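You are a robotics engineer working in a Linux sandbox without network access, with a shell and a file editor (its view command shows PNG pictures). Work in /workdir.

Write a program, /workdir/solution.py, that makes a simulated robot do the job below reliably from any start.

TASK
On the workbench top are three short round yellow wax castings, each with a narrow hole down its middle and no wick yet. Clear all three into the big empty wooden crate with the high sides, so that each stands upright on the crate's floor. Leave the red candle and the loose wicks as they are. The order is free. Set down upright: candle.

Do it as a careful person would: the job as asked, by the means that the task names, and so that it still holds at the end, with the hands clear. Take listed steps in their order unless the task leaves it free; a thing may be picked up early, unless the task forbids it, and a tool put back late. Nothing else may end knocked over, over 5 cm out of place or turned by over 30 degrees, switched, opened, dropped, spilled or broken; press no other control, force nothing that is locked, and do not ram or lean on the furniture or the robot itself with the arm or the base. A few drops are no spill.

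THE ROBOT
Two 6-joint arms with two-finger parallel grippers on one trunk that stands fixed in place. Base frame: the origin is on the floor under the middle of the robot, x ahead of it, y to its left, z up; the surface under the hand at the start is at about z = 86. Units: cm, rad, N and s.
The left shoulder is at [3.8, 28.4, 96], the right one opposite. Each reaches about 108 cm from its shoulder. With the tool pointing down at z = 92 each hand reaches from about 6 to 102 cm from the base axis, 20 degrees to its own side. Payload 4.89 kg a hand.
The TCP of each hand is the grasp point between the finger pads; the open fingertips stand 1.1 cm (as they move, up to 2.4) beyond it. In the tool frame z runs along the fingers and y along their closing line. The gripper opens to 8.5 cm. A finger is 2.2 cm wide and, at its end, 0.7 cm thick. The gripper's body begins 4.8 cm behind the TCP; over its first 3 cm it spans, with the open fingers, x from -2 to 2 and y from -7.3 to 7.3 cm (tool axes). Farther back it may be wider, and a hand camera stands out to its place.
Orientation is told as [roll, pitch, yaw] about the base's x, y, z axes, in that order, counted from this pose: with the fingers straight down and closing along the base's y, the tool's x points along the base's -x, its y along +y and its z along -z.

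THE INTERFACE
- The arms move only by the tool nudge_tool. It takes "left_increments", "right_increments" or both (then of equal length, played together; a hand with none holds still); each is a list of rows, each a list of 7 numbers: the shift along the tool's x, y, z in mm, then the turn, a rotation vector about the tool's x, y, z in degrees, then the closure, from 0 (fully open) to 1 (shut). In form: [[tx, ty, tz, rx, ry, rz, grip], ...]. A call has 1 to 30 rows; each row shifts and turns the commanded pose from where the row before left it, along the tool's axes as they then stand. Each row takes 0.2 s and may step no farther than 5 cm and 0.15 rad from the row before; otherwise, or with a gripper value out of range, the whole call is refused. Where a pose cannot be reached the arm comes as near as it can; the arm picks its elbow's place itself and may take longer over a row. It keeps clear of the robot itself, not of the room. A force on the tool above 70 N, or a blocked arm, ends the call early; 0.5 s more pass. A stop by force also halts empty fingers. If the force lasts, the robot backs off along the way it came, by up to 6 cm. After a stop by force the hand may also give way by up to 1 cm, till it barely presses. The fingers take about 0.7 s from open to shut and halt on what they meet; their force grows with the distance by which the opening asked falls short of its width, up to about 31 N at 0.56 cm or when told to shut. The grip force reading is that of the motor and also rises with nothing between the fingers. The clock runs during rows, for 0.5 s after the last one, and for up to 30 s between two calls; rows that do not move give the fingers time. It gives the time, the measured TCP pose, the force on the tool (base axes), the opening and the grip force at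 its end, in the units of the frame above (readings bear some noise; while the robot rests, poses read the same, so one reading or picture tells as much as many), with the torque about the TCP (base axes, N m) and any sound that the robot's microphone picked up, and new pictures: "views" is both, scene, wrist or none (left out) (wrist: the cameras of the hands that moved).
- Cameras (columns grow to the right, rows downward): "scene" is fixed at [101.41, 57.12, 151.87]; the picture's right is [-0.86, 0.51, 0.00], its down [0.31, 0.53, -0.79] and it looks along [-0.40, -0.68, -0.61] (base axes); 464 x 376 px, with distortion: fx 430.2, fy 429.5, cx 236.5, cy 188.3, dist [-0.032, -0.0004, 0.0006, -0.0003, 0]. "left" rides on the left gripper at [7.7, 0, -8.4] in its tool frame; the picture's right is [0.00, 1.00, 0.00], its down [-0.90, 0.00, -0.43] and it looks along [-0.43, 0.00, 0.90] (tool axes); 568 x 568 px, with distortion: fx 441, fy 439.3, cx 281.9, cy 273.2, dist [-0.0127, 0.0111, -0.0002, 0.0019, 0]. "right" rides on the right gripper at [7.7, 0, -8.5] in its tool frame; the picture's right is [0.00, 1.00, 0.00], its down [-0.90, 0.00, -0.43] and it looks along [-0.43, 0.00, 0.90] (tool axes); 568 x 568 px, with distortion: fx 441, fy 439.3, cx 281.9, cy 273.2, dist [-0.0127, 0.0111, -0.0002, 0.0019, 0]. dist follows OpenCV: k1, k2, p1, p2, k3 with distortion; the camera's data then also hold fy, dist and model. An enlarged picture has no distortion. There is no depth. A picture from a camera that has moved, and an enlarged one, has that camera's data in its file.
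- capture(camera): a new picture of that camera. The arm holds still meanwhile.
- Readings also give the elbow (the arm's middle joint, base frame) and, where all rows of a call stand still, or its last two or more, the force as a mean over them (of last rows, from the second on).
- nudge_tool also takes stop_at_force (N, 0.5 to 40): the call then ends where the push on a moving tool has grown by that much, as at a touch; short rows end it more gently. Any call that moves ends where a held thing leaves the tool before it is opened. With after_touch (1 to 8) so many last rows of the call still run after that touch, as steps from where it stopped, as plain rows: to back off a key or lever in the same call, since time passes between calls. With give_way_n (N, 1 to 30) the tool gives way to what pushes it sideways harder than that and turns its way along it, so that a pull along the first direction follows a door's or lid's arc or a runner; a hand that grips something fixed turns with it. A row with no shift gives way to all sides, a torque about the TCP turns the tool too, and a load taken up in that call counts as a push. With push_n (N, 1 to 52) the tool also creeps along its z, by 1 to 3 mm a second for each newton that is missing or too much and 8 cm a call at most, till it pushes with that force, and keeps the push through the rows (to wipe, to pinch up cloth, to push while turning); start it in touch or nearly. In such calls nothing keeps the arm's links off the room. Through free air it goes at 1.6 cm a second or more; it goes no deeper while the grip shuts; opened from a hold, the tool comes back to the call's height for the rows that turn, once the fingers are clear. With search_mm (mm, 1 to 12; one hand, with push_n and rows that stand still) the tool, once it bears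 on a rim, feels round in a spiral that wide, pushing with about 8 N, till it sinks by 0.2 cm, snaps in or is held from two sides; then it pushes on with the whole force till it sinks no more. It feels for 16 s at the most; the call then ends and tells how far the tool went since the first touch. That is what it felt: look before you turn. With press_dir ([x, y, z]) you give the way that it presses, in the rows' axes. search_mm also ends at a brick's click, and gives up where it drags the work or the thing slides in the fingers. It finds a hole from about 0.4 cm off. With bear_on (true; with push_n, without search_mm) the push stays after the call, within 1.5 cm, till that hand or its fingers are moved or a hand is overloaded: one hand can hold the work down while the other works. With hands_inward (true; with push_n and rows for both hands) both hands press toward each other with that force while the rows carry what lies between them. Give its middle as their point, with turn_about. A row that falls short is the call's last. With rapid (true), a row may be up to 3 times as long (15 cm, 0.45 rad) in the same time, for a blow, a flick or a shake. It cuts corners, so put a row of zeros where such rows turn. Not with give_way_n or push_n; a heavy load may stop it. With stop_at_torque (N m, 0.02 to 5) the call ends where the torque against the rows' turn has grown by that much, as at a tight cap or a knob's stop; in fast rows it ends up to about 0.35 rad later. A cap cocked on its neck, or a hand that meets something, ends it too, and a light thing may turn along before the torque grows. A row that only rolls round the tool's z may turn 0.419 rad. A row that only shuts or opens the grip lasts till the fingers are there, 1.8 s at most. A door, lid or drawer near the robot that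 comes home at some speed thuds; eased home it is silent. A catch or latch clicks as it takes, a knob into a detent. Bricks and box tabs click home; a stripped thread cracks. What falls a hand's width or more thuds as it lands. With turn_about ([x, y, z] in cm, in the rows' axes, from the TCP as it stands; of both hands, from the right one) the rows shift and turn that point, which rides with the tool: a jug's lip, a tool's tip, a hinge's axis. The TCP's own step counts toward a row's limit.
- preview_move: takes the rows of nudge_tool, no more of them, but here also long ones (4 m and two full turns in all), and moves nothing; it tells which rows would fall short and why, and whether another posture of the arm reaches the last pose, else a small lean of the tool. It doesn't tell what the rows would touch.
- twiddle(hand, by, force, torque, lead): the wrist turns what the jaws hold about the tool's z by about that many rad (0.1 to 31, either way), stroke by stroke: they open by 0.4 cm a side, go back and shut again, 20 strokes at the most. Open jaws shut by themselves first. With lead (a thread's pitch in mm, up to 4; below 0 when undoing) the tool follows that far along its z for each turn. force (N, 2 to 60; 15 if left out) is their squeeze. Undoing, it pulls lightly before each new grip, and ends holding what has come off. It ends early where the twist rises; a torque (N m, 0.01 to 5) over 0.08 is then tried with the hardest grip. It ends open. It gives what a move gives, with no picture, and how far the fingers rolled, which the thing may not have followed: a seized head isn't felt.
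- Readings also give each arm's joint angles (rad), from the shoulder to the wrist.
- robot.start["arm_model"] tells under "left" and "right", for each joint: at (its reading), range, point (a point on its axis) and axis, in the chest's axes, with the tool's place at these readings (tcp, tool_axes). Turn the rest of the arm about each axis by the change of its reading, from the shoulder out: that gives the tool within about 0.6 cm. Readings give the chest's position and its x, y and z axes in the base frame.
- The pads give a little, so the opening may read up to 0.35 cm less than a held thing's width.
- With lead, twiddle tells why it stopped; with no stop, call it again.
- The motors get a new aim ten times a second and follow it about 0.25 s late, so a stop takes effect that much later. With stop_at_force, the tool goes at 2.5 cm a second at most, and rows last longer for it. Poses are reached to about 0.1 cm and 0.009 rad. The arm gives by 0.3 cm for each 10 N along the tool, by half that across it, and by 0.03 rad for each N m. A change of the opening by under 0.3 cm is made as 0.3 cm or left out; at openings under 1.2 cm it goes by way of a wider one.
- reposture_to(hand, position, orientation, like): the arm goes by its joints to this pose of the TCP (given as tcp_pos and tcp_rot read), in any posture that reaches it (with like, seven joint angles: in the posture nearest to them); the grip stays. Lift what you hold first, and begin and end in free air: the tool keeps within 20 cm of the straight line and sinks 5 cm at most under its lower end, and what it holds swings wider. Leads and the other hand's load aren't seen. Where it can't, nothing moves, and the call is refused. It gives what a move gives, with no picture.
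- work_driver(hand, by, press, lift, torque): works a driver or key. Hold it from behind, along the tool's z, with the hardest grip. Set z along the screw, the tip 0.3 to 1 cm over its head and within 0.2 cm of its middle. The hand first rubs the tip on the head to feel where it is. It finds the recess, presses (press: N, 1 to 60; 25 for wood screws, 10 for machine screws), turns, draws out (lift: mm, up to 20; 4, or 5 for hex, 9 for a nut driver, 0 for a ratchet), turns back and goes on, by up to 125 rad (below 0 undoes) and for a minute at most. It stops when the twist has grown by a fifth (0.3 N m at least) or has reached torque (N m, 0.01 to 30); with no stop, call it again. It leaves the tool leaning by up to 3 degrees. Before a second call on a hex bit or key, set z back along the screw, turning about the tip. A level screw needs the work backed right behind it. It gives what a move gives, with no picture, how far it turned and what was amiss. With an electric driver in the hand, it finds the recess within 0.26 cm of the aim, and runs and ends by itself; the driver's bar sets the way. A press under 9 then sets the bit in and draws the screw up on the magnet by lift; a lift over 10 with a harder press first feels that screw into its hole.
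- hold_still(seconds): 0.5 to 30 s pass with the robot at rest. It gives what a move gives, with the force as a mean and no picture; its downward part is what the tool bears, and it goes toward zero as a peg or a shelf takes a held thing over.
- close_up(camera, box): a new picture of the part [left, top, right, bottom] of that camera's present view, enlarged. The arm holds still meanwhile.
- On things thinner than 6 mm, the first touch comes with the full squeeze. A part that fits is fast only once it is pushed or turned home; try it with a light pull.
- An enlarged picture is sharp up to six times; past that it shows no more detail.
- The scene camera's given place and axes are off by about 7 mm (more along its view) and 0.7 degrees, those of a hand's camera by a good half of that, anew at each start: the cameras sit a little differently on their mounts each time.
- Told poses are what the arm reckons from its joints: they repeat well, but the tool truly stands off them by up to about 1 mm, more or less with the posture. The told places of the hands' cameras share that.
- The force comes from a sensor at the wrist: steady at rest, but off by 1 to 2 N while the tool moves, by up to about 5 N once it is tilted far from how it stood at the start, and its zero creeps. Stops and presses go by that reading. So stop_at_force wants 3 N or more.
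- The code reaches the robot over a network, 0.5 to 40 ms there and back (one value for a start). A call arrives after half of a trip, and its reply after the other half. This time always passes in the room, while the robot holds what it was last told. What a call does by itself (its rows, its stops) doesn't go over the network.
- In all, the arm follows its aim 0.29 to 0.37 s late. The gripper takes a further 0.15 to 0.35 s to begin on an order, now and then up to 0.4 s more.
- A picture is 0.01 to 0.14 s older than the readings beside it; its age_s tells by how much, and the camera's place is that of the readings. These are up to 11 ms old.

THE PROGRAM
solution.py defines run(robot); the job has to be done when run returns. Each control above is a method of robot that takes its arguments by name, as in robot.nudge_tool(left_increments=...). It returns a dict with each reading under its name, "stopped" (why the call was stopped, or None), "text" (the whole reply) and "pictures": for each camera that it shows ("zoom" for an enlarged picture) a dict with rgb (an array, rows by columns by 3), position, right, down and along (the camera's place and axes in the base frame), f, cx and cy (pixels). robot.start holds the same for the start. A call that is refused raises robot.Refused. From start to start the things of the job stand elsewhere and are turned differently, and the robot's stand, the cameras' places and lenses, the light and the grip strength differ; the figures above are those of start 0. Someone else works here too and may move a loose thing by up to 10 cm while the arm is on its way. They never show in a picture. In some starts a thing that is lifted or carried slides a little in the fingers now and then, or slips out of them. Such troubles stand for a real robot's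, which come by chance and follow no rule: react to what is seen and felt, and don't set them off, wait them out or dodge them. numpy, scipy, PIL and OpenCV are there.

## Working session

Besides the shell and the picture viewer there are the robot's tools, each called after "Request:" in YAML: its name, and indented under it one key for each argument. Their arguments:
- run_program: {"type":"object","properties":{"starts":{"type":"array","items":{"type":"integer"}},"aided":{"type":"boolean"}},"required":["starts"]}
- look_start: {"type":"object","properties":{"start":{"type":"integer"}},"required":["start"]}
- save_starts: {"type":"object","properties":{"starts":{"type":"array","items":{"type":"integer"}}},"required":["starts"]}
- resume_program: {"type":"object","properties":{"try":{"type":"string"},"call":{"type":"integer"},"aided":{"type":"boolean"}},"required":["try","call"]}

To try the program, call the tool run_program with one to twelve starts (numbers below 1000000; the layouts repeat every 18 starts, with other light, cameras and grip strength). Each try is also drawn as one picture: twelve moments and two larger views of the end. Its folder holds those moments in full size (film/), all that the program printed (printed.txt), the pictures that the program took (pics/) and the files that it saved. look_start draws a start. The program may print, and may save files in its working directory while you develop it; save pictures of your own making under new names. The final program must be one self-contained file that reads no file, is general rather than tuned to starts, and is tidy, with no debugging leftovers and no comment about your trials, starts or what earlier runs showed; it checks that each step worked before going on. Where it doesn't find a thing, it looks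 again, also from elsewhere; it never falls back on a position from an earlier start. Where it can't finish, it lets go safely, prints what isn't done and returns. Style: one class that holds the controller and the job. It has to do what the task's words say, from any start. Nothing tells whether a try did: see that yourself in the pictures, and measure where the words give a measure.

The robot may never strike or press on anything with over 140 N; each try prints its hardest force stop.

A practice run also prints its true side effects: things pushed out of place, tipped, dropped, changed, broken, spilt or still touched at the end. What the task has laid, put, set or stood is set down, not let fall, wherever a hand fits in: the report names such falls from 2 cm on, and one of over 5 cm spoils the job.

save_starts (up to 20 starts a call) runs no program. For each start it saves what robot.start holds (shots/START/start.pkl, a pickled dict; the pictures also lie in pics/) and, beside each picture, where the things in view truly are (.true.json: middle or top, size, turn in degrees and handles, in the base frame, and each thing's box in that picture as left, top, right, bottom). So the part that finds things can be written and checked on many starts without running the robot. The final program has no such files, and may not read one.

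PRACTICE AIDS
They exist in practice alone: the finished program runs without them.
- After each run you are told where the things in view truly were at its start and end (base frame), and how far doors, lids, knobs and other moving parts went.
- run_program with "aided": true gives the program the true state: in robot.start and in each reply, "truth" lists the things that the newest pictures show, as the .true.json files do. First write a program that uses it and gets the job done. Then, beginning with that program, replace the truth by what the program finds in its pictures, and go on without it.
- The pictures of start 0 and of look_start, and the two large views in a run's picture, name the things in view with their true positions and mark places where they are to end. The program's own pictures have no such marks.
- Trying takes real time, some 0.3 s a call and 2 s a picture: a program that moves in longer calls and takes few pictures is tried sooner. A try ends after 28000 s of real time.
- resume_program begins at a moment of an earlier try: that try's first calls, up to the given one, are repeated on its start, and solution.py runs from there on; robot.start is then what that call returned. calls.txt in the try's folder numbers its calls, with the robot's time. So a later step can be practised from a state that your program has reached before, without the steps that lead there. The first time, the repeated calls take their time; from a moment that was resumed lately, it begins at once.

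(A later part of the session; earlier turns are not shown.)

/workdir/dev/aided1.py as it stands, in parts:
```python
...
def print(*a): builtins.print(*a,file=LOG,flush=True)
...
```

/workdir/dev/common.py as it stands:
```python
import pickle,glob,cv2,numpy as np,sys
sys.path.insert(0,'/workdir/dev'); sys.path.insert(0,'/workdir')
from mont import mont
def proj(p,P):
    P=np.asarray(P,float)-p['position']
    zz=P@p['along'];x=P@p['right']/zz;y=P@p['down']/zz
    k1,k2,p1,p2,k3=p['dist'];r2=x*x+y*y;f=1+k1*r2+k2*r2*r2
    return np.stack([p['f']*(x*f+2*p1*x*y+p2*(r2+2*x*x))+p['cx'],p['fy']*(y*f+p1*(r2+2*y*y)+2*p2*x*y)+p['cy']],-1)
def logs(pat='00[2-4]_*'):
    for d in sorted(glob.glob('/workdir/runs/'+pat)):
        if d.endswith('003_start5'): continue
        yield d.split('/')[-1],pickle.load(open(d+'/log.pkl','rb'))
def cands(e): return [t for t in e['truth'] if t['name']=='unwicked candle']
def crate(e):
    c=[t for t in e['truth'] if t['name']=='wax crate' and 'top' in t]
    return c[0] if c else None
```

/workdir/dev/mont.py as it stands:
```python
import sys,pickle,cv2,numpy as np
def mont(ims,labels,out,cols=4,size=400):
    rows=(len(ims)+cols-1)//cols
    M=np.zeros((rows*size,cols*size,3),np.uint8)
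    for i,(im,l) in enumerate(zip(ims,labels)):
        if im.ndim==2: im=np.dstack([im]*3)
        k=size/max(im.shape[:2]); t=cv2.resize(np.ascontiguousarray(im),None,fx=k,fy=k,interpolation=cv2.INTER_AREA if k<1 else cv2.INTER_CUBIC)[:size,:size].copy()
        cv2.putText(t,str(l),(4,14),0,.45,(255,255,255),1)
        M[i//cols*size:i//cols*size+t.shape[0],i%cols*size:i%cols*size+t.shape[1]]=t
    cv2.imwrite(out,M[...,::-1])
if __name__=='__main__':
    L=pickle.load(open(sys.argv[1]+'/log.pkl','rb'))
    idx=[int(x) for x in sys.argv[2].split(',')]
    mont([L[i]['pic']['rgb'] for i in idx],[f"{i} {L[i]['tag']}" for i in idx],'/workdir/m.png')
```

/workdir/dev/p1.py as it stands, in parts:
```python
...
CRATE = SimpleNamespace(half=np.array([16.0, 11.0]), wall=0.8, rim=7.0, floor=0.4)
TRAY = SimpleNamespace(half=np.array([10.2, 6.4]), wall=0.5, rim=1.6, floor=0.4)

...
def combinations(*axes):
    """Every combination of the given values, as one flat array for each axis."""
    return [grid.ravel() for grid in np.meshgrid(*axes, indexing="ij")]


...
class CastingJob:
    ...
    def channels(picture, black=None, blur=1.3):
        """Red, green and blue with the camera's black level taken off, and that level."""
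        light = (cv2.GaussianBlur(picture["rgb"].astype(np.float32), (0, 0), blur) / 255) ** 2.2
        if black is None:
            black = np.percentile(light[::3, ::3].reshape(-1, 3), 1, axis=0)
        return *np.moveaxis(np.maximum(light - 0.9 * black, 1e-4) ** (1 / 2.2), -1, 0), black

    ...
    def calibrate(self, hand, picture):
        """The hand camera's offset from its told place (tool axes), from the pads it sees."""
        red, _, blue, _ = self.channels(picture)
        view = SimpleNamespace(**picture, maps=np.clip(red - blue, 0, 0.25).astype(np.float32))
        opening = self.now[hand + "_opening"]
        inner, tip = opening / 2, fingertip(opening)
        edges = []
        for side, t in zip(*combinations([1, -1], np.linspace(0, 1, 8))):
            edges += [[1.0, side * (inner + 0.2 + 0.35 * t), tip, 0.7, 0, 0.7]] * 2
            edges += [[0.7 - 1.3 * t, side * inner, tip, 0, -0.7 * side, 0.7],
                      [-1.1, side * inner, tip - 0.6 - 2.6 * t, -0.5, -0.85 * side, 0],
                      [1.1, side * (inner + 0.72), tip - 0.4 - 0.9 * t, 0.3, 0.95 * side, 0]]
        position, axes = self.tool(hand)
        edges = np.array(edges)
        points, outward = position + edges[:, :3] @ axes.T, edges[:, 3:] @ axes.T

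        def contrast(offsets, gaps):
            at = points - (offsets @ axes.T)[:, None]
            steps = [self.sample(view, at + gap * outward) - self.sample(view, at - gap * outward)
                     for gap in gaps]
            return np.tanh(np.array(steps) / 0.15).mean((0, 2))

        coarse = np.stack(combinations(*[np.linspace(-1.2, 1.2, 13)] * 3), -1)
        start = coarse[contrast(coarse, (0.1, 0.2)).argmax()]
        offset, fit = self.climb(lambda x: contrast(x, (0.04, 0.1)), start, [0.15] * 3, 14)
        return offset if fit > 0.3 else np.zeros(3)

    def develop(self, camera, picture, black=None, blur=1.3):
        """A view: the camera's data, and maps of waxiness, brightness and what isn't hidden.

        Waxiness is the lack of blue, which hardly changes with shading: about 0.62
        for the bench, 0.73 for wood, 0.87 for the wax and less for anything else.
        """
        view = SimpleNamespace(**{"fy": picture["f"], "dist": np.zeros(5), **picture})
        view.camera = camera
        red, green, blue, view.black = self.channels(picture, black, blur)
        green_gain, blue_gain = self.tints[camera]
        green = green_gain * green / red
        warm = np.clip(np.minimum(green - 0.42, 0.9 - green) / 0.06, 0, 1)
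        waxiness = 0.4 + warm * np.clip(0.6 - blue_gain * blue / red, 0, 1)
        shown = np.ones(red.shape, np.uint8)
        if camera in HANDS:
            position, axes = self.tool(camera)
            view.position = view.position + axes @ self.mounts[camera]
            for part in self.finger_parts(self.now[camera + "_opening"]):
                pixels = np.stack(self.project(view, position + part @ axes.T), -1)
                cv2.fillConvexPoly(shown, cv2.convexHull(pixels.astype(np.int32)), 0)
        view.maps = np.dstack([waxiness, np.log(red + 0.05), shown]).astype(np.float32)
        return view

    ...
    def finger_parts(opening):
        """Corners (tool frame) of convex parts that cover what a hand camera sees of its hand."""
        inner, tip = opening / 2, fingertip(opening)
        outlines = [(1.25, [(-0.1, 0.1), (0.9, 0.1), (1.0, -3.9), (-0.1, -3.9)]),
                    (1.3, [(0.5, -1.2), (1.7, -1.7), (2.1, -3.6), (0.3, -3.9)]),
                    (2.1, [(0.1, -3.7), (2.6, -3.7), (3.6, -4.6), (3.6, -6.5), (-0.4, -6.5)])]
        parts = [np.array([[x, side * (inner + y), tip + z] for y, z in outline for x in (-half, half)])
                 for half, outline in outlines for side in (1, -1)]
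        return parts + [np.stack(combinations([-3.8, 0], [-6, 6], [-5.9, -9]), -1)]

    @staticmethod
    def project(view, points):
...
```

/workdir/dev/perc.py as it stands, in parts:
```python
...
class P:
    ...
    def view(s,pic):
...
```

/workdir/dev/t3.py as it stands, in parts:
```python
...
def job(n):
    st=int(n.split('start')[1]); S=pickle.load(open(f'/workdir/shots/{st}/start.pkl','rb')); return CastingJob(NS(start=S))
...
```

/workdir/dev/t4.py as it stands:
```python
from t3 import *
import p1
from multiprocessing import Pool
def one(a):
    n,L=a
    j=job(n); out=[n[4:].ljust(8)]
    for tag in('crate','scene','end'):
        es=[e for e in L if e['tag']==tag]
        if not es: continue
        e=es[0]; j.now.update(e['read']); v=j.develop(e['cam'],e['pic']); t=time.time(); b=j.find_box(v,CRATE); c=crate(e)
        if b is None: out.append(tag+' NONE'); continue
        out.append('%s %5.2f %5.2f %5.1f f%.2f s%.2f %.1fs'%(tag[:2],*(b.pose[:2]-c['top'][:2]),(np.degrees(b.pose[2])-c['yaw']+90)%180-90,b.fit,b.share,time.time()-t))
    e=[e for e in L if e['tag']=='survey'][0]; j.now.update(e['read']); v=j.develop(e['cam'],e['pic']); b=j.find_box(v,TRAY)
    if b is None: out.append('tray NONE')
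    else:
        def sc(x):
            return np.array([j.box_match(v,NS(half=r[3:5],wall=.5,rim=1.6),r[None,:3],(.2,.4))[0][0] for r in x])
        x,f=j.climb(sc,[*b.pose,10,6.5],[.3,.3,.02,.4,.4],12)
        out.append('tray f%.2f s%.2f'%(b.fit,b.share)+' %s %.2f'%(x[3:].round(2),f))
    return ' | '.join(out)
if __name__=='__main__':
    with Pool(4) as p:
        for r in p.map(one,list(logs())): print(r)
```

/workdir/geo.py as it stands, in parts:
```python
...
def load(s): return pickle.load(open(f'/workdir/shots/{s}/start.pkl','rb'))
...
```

View /workdir/m.png

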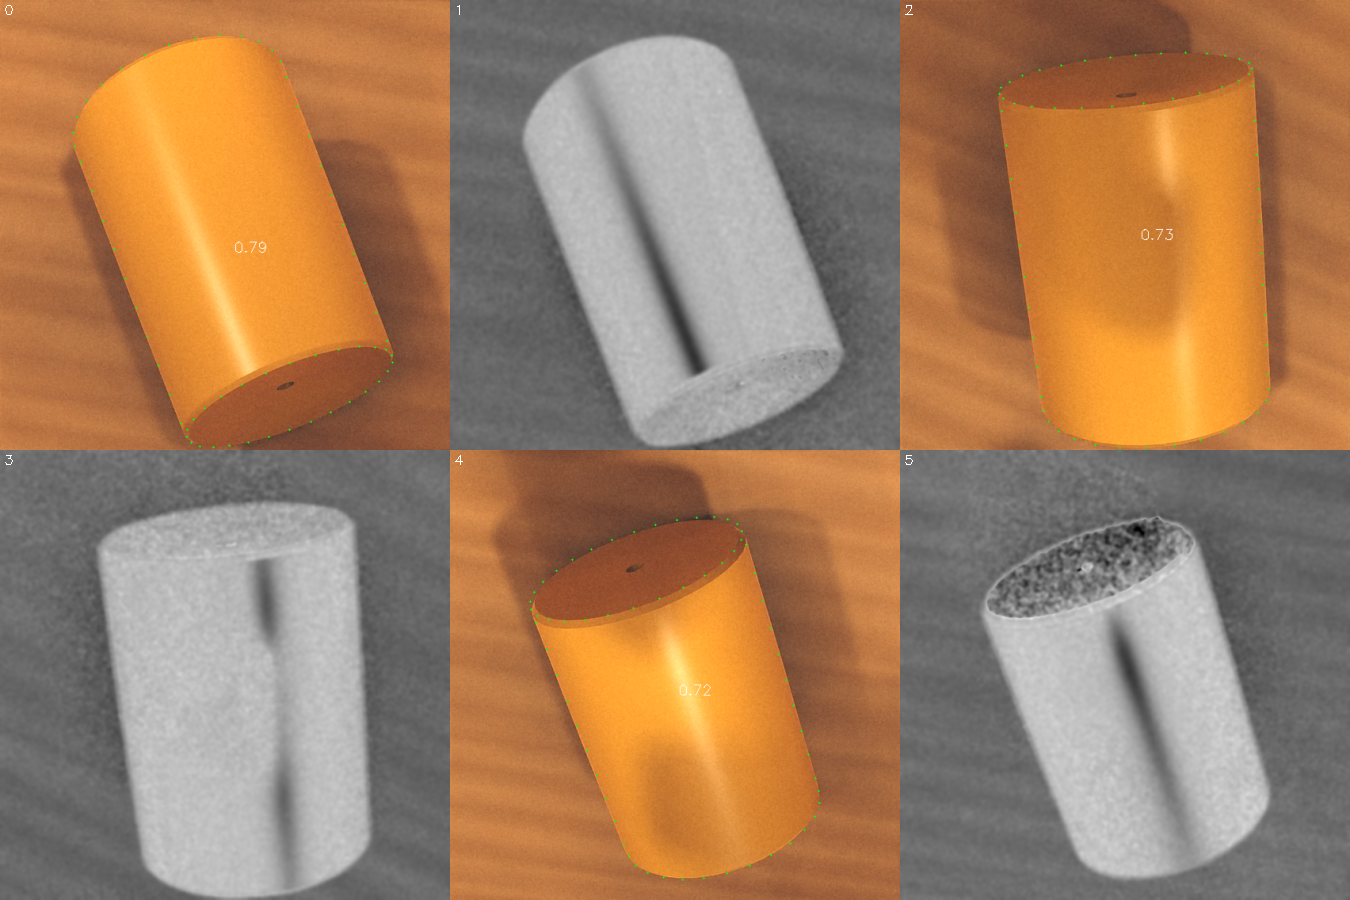

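```bash
cd /workdir/dev; cat > t8.py <<'E'
from t3 import *
def stats(j,cam,pic,c,R,H):
    v=j.develop(cam,pic); r,g,b,_=j.channels(pic); gg,bg=j.tints[cam]
    P=np.array([[c[0]+R*np.cos(a),c[1]+R*np.sin(a),c[2]+z] for a in np.arange(0,6.3,.4) for z in(-H,H)])
    m=np.zeros(r.shape,'u1'); cv2.fillConvexPoly(m,cv2.convexHull(np.stack(j.project(v,P),-1).astype('i4')),1); m=(m>0)&(v.maps[...,2]>0)
    return (gg*g/r)[m],(bg*b/r)[m],r[m]
for n,L in logs('004*'):
    j=job(n); W=[];C=[]
    for e in L:
        if e['cam']=='scene' or e['tag'] in('gripped','high','over','low','down'): continue
        j.now.update(e['read'])
        for t in e['truth']:
            if t['name']=='unwicked candle': W.append(stats(j,e['cam'],e['pic'],t['centre'],1.4,2.1))
            elif 'candle' in t['name'] and 'mould' not in t['name']: C.append(stats(j,e['cam'],e['pic'],t['centre'],1.2,t['size'][2]/2-1.5)); sz=t['size']
    f=lambda X,k,q:np.percentile(np.concatenate([x[k] for x in X]),q).round(2) if X else None
    print(n,'wax g',f(W,0,[.1,1,10,50,99]),'b',f(W,1,[50,95]),'red g',f(C,0,[10,50,90,98]),'b',f(C,1,[10,50,90]),sz)
E
python3 t8.py
```

```text
004_start0 wax g [0.4  0.43 0.49 0.64 0.68] b [0.14 0.22] red g [0.27 0.37 0.55 0.6 ] b [0.22 0.3  0.43] [3.1, 19.6, 3.3]Traceback (most recent call last):
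  File "/workdir/dev/t8.py", line 16, in <module>
    print(n,'wax g',f(W,0,[.1,1,10,50,99]),'b',f(W,1,[50,95]),'red g',f(C,0,[10,50,90,98]),'b',f(C,1,[10,50,90]),sz)
                                                                      ~^^^^^^^^^^^^^^^^^^^
  File "/workdir/dev/t8.py", line 15, in <lambda>
    f=lambda X,k,q:np.percentile(np.concatenate([x[k] for x in X]),q).round(2) if X else None
                   ~~~~~~~~~~~~~^^^^^^^^^^^^^^^^^^^^^^^^^^^^^^^^^^^^^
    return _quantile_unchecked(
        a, q, axis, out, overwrite_input, method, keepdims, weights)
    return _ureduce(a,
                    func=_quantile_ureduce_func,
    ...<5 lines>...
                    overwrite_input=overwrite_input,
                    method=method)
    r = func(a, **kwargs)
    result = _quantile(arr,
                       quantiles=q,
    ...<2 lines>...
                       out=out,
                       weights=wgt)
    slices_having_nans = np.isnan(arr[-1, ...])
                                  ~~~^^^^^^^^^
IndexError: index -1 is out of bounds for axis 0 with size 0
```

```bash
cd /workdir/dev; python3 - <<'E'
from common import *
N={}
for n,L in logs():
    for e in L:
        for t in e['truth']:
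            if 'size' in t and len(t['size'])==3: N.setdefault(t['name'],[]).append([*t['size'],t['foot_top_z'][1]])
for k,v in N.items(): print(k,len(v),np.median(v,0),np.max(v,0)[3])
E
sed -i "s/elif 'candle' in t\['name'\] and 'mould' not in t\['name'\]/elif 'red' in t['name'] or 'finished' in t['name']/; s/if X else None/if X and sum(len(x[k]) for x in X) else None/; s/,sz)/)/" t8.py; python3 t8.py 2>&1 | tail -8
```

```text
unwicked candle 1383 [ 3.7  3.7  5.2 91.5] 102.8
wax crate 214 [32. 22.  7. 93.] 93.0
nail 926 [ 0.7  0.7  7.  93.7] 93.7
kitchen scale 130 [17.  22.   1.8 87.8] 87.8
silicone candle mould 358 [12.5 12.5  6.8 92.8] 92.8
wicked tealight cup 956 [ 3.9  3.9  2.6 88.6] 88.6
red candle 224 [ 3.8  3.8  6.4 92.4] 92.4
waxed wick 989 [ 0.2  0.2  6.3 86.6] 86.6
wooden tray 246 [21.  13.   1.4 87.4] 87.4
steel beaker 100 [ 8.   7.8  7.  93. ] 93.0
long gas lighter 169 [ 2.6 21.   2.  88. ] 88.0
candle snuffer 52 [ 3.1 19.6  3.3 89.3] 89.3
enamel saucepan 34 [28.3 16.8  8.7 94.7] 94.7
battery cap 34 [ 2.1  2.1  0.8 88.2] 88.2
probe thermometer 10 [ 2.1 13.3  6.  88.2] 88.2
kitchen timer 2 [ 6.2  6.2  3.4 89.4] 89.4
candle dish 2 [11.2 10.9  1.5 87.5] 87.5
004_start0 wax g [0.4  0.43 0.49 0.64 0.68] b [0.14 0.22] red g [0.27 0.37 0.55 0.6 ] b [0.22 0.3  0.43]
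004_start10 wax g [0.44 0.46 0.51 0.64 0.71] b [0.15 0.25] red g None b None
004_start12 wax g [0.44 0.46 0.52 0.64 0.69] b [0.14 0.22] red g [0.28 0.44 0.81 0.84] b [0.22 0.34 0.7 ]
004_start15 wax g [0.44 0.45 0.51 0.63 0.69] b [0.15 0.24] red g [0.28 0.32 0.51 0.56] b [0.22 0.26 0.39]
004_start6 wax g [0.43 0.46 0.5  0.64 0.69] b [0.14 0.22] red g [0.28 0.39 0.51 0.55] b [0.2  0.29 0.39]
004_start7 wax g [0.43 0.46 0.49 0.64 0.71] b [0.14 0.22] red g [0.28 0.39 0.51 0.56] b [0.21 0.3  0.39]
004_start8 wax g [0.44 0.46 0.51 0.65 0.69] b [0.15 0.25] red g [0.28 0.44 0.82 0.87] b [0.22 0.34 0.77]
004_start9 wax g [0.49 0.5  0.55 0.61 0.73] b [0.19 0.29] red g [0.26 0.3  0.39 0.56] b [0.2  0.24 0.32]
```

```bash
cd /workdir/dev; python3 - <<'E'
s=open('p1.py').read()
s=s.replace('np.minimum(green - 0.42, 0.9 - green)','np.minimum(green - 0.34, 0.9 - green)')
s=s.replace('half=np.array([10.2, 6.4]), wall=0.5, rim=1.6','half=np.array([10.5, 6.5]), wall=0.5, rim=1.4')
s=s.replace('''        parts = [np.array([[x, side * (inner + y), tip + z] for y, z in outline for x in (-half, half)])
                 for half, outline in outlines for side in (1, -1)]
        return parts + [np.stack(combinations([-3.8, 0], [-6, 6], [-5.9, -9]), -1)]
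''','''        return [np.array([[x, side * (inner + y), tip + z] for y, z in outline for x in (-half, half)])
                for half, outline in outlines for side in (1, -1)]
''')
s=s.replace('''            view.position = view.position + axes @ self.mounts[camera]
''','''            view.position = view.position + axes @ self.mounts[camera]
            shown[int(view.cy + 0.6 * view.fy):] = 0
''')
s=s.replace("edges += [[1.0, side * (inner + 0.2 + 0.35 * t), tip, 0.7, 0, 0.7]] * 2","edges += [[1.1, side * (inner + 0.2 + 0.35 * t), tip + 0.1, 0.7, 0, 0.7]] * 2")
open('p1.py','w').write(s)
E
python3 t3.py; python3 t4.py | cut -d'|' -f1,2,5
```

```text
start0    0.10  0.22 -0.55|0.95  -0.06  0.09 -0.60|0.88  -0.06  0.03 -0.39|0.98  -0.05 -0.10 -0.28|0.88   0.02  0.16 -0.55|0.77
start1    0.23 -0.27  0.31|0.90  -0.04 -0.20 -0.48|0.84  -0.03 -0.23 -0.24|0.94  -0.04 -0.21 -0.01|0.84  -0.03 -0.31 -0.34|0.90
start2    0.04 -0.19 -1.14|0.89   0.12 -0.17 -0.91|0.84   0.03 -0.31 -0.61|0.90  -0.03 -0.33 -0.33|0.99  -0.05 -0.40 -0.93|0.94
start3   -0.22 -0.04 -1.12|0.87   0.03 -0.16 -0.96|0.80   0.01 -0.29 -0.39|0.74   0.01 -0.31 -0.25|0.96  -0.02 -0.40 -0.71|0.92
start4   -0.24 -0.17 -0.48|0.87  -0.13 -0.21 -0.28|0.85  -0.17 -0.31 -0.08|0.99  -0.15 -0.31  0.15|0.94  -0.16 -0.35 -0.29|0.91
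start6   -0.03 -0.38 -1.09|0.95  -0.14 -0.28 -0.80|0.88  -0.21 -0.26 -0.57|0.85  -0.02 -0.40 -0.19|0.85  -0.23 -0.33 -0.85|0.78
start0    0.06  0.02 -1.27|0.93  -0.12  0.13 -0.64|0.87  -0.05  0.01 -0.31|0.86  -0.06 -0.06 -0.23|0.76   0.01 -0.09 -0.69|0.95
start10   0.23 -0.22 -1.00|0.93  -0.01 -0.15 -0.23|0.89   0.02 -0.27  0.04|0.91   0.05 -0.35  0.15|0.89   0.02 -0.36 -0.62|0.79
start12   0.12 -0.21 -1.37|0.96   0.01 -0.22 -0.67|0.91   0.09 -0.31 -0.40|0.99   0.15 -0.41 -0.20|0.86   0.09 -0.52 -0.92|0.89
start15   0.12 -0.51 -1.05|0.95  -0.08 -0.44 -0.61|0.89  -0.07 -0.44 -0.37|0.97  -0.10 -0.49 -0.14|0.79  -0.04 -0.57 -0.71|0.95
start6   -0.02 -0.46 -1.54|0.94  -0.15 -0.30 -0.70|0.89  -0.05 -0.38 -0.45|0.99  -0.02 -0.46 -0.25|0.87  -0.08 -0.46 -0.88|0.89
start7   -0.11 -0.51 -1.52|0.96  -0.20 -0.39 -0.74|0.90  -0.10 -0.45 -0.58|0.97  -0.06 -0.52 -0.32|0.90  -0.19 -0.54 -0.92|0.89
start8    0.04 -0.52 -1.03|0.93  -0.14 -0.34 -0.61|0.91  -0.06 -0.37 -0.37|1.01  -0.04 -0.42 -0.17|0.86  -0.10 -0.54 -0.90|0.88
start9   -0.06 -0.34  0.09|0.90  -0.14 -0.28 -0.62|0.82  -0.15 -0.34 -0.30|0.95  -0.13 -0.36 -0.07|0.90  -0.12 -0.38 -0.57|0.98
start0   | cr  0.11  0.00  -0.7 f1.08 s1.00 0.6s | tray f1.16 s0.89 [10.    6.48] 1.26
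start1   | cr  0.07  0.38  -0.2 f1.12 s0.75 0.5s | tray f0.95 s1.00 [10.39  6.5 ] 0.97
start2   | cr  0.57  0.34   0.8 f1.09 s0.86 0.5s | tray f1.17 s1.00 [10.28  6.36] 1.29
start3   | cr  0.20  0.30   0.3 f1.08 s0.89 1.4s | tray f1.16 s1.00 [10.35  6.06] 1.19
start4   | cr -0.16  0.36  -0.1 f1.22 s0.64 0.5s | tray f1.04 s1.00 [10.14  6.22] 1.23
start6   | cr  0.50 -0.47  -0.3 f1.14 s0.91 0.3s | tray f1.20 s1.00 [10.02  6.47] 1.19
start0   | cr  0.15  0.00  -0.5 f1.08 s1.00 0.8s | tray f1.27 s1.00 [9.95 6.45] 1.34
start10  | cr  0.39  0.08  -0.3 f1.22 s0.71 0.7s | tray f1.16 s1.00 [9.91 6.39] 1.28
start12  | cr  0.33 -0.36   1.6 f1.03 s1.00 0.6s | tray f1.13 s1.00 [10.2  6.3] 1.22
start15  | cr  0.09 -0.55  -0.4 f1.18 s0.64 0.4s | tray f1.15 s1.00 [10.24  6.31] 1.28
start6   | cr  0.43 -0.44  -0.5 f1.13 s0.91 0.5s | tray f1.21 s1.00 [9.99 6.49] 1.21
start7   | cr  0.74 -0.46   0.7 f0.98 s1.00 0.5s | tray f1.30 s1.00 [10.07  6.48] 1.33
start8   | cr  0.61 -0.57   0.8 f1.02 s1.00 0.5s | tray f1.25 s1.00 [10.36  6.34] 1.33
start9   | cr -0.04  0.44  -0.3 f1.16 s0.86 0.4s | tray f1.11 s1.00 [10.22  6.48] 1.13
```

```bash
cd /workdir/dev; python3 - <<'E'
s=open('p1.py').read()
s=s.replace("edges += [[1.1, side * (inner + 0.2 + 0.35 * t), tip + 0.1, 0.7, 0, 0.7]] * 2","edges += [[0.9, side * (inner + 0.2 + 0.35 * t), tip - 0.1, 0.7, 0, 0.7]] * 2")
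s=s.replace('half=np.array([10.5, 6.5]), wall=0.5, rim=1.4','half=np.array([10.3, 6.4]), wall=0.5, rim=1.4')
open('p1.py','w').write(s)
E
python3 t3.py | cut -c1-9,34-82; python3 - <<'E'
import pickle
S=pickle.load(open('/workdir/shots/0/start.pkl','rb')); print(S['text'][:1500]); print(S['arm_model']['right'])
E
head -30 /workdir/runs/004_start6/calls.txt | cut -c1-250; ls /workdir/runs/004_start6
```

```text
start0   -0.06  0.06 -0.65|0.88  -0.06 -0.00 -0.44|0.98  -
start1   -0.02  0.02 -0.59|0.84  -0.02  0.00 -0.37|0.94  -
start2    0.19  0.12 -0.80|0.84   0.10 -0.02 -0.50|0.90   
start3    0.07  0.11 -0.87|0.80   0.04 -0.01 -0.36|0.74   
start4   -0.02  0.03 -0.53|0.85  -0.05 -0.07 -0.35|0.99  -
start6   -0.19  0.02 -0.67|0.88  -0.26  0.04 -0.48|0.85  -
start0   -0.11  0.09 -0.68|0.87  -0.04 -0.03 -0.38|0.86  -
start10  -0.15  0.07 -0.56|0.89  -0.12 -0.04 -0.29|0.91  -
start12  -0.05  0.07 -0.58|0.91   0.03 -0.02 -0.32|0.99   
start15  -0.06 -0.15 -0.51|0.89  -0.05 -0.15 -0.28|0.97  -
start6   -0.20  0.01 -0.57|0.89  -0.10 -0.07 -0.34|0.95  -
start7   -0.17 -0.12 -0.70|0.90  -0.07 -0.18 -0.55|0.97  -
start8   -0.19 -0.11 -0.73|0.91  -0.11 -0.13 -0.48|1.01  -
start9   -0.07 -0.03 -0.68|0.82  -0.08 -0.08 -0.39|0.95  -
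clock: 0.0
left_tcp_pos: [51.9, 21.15, 117.18]
left_tcp_rot: [0.0, 0.0, 0.0]
left_contact_force: [0.0, 0.0, 0.0]
left_ft_torque: [0.0, 0.0, 0.0]
left_opening: 8.53
left_gripper_force: 0.0
left_joint angles: [0.157, -0.012, 0.0, 1.51, 1.497, 1.571, 0.157]
left_elbow: [5.39, 41.4, 138.52]
right_tcp_pos: [56.21, -24.25, 114.81]
right_tcp_rot: [0.0, -0.002, 0.0]
right_contact_force: [0.0, 0.0, 0.0]
right_ft_torque: [0.0, 0.0, 0.0]
right_opening: 8.53
right_gripper_force: 0.0
right_joint angles: [0.086, 0.054, 0.0, 1.503, 1.559, 1.571, 0.086]
right_elbow: [8.31, -41.11, 138.37]
chest position: [0.0, 0.01, 96.01]
chest axes: [[1.0, -0.0002, 0.0], [0.0002, 1.0, 0.0], [0.0, 0.0, 1.0]]
{'at': [0.08604, 0.0548, 0.0, 1.50186, 1.55788, 1.57149, 0.08604], 'range': [[-2.96706, 2.96706], [-1.65806, 1.95477], [0.0, 0.0], [0.03491, 2.86234], [-1.15192, 4.76475], [-2.96706, 2.96706], [-3.05433, 3.05433]], 'point': [[6.0, -42.0, 0.0], [4.82, -28.25, 0.0], [4.82, -28.25, 0.0], [8.26, -41.1, 42.44], [47.31, -37.74, 42.99], [46.22, -25.08, 42.99], [56.2, -24.23, 33.0]], 'axis': [[0.0, 0.0, 1.0], [-0.0859, 0.9963, 0.0], [0.0, 0.0, 0.0], [-0.0859, 0.9963, 0.0], [0.0859, -0.9963, 0.0], [-0.9963, -0.0859, -0.0011], [0.0012, -0.0006, -1.0]], 'slides': [False, False, False, False, False, False, False], 'tcp': [56.21, -24.24, 18.79], 'tool_axes': [[-1.0, 0.0, -0.0012], [0.0, 1.0, -0.0006], [0.0012, -0.0006, -1.0]]}
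1 2.3 s nudge_tool
2 5.5 s nudge_tool
3 5.5 s capture
4 5.5 s capture
5 8.0 s nudge_tool
6 8.0 s capture
7 9.3 s nudge_tool
8 10.7 s nudge_tool
9 10.8 s capture
10 12.2 s nudge_tool
11 12.2 s capture
12 14.8 s nudge_tool
13 14.8 s capture
14 16.9 s nudge_tool
15 16.9 s capture
16 18.4 s nudge_tool
17 18.4 s capture
18 21.8 s nudge_tool
19 21.8 s capture
20 23.3 s nudge_tool
21 23.3 s capture
22 26.4 s nudge_tool
23 26.4 s capture
24 27.7 s nudge_tool
25 28.9 s nudge_tool
26 28.9 s capture
27 29.8 s nudge_tool
28 33.3 s nudge_tool
29 33.3 s capture
30 34.3 s nudge_tool
calls.txt
film
film.png
log.pkl
log.txt
pics
printed.txt
solution.py
```

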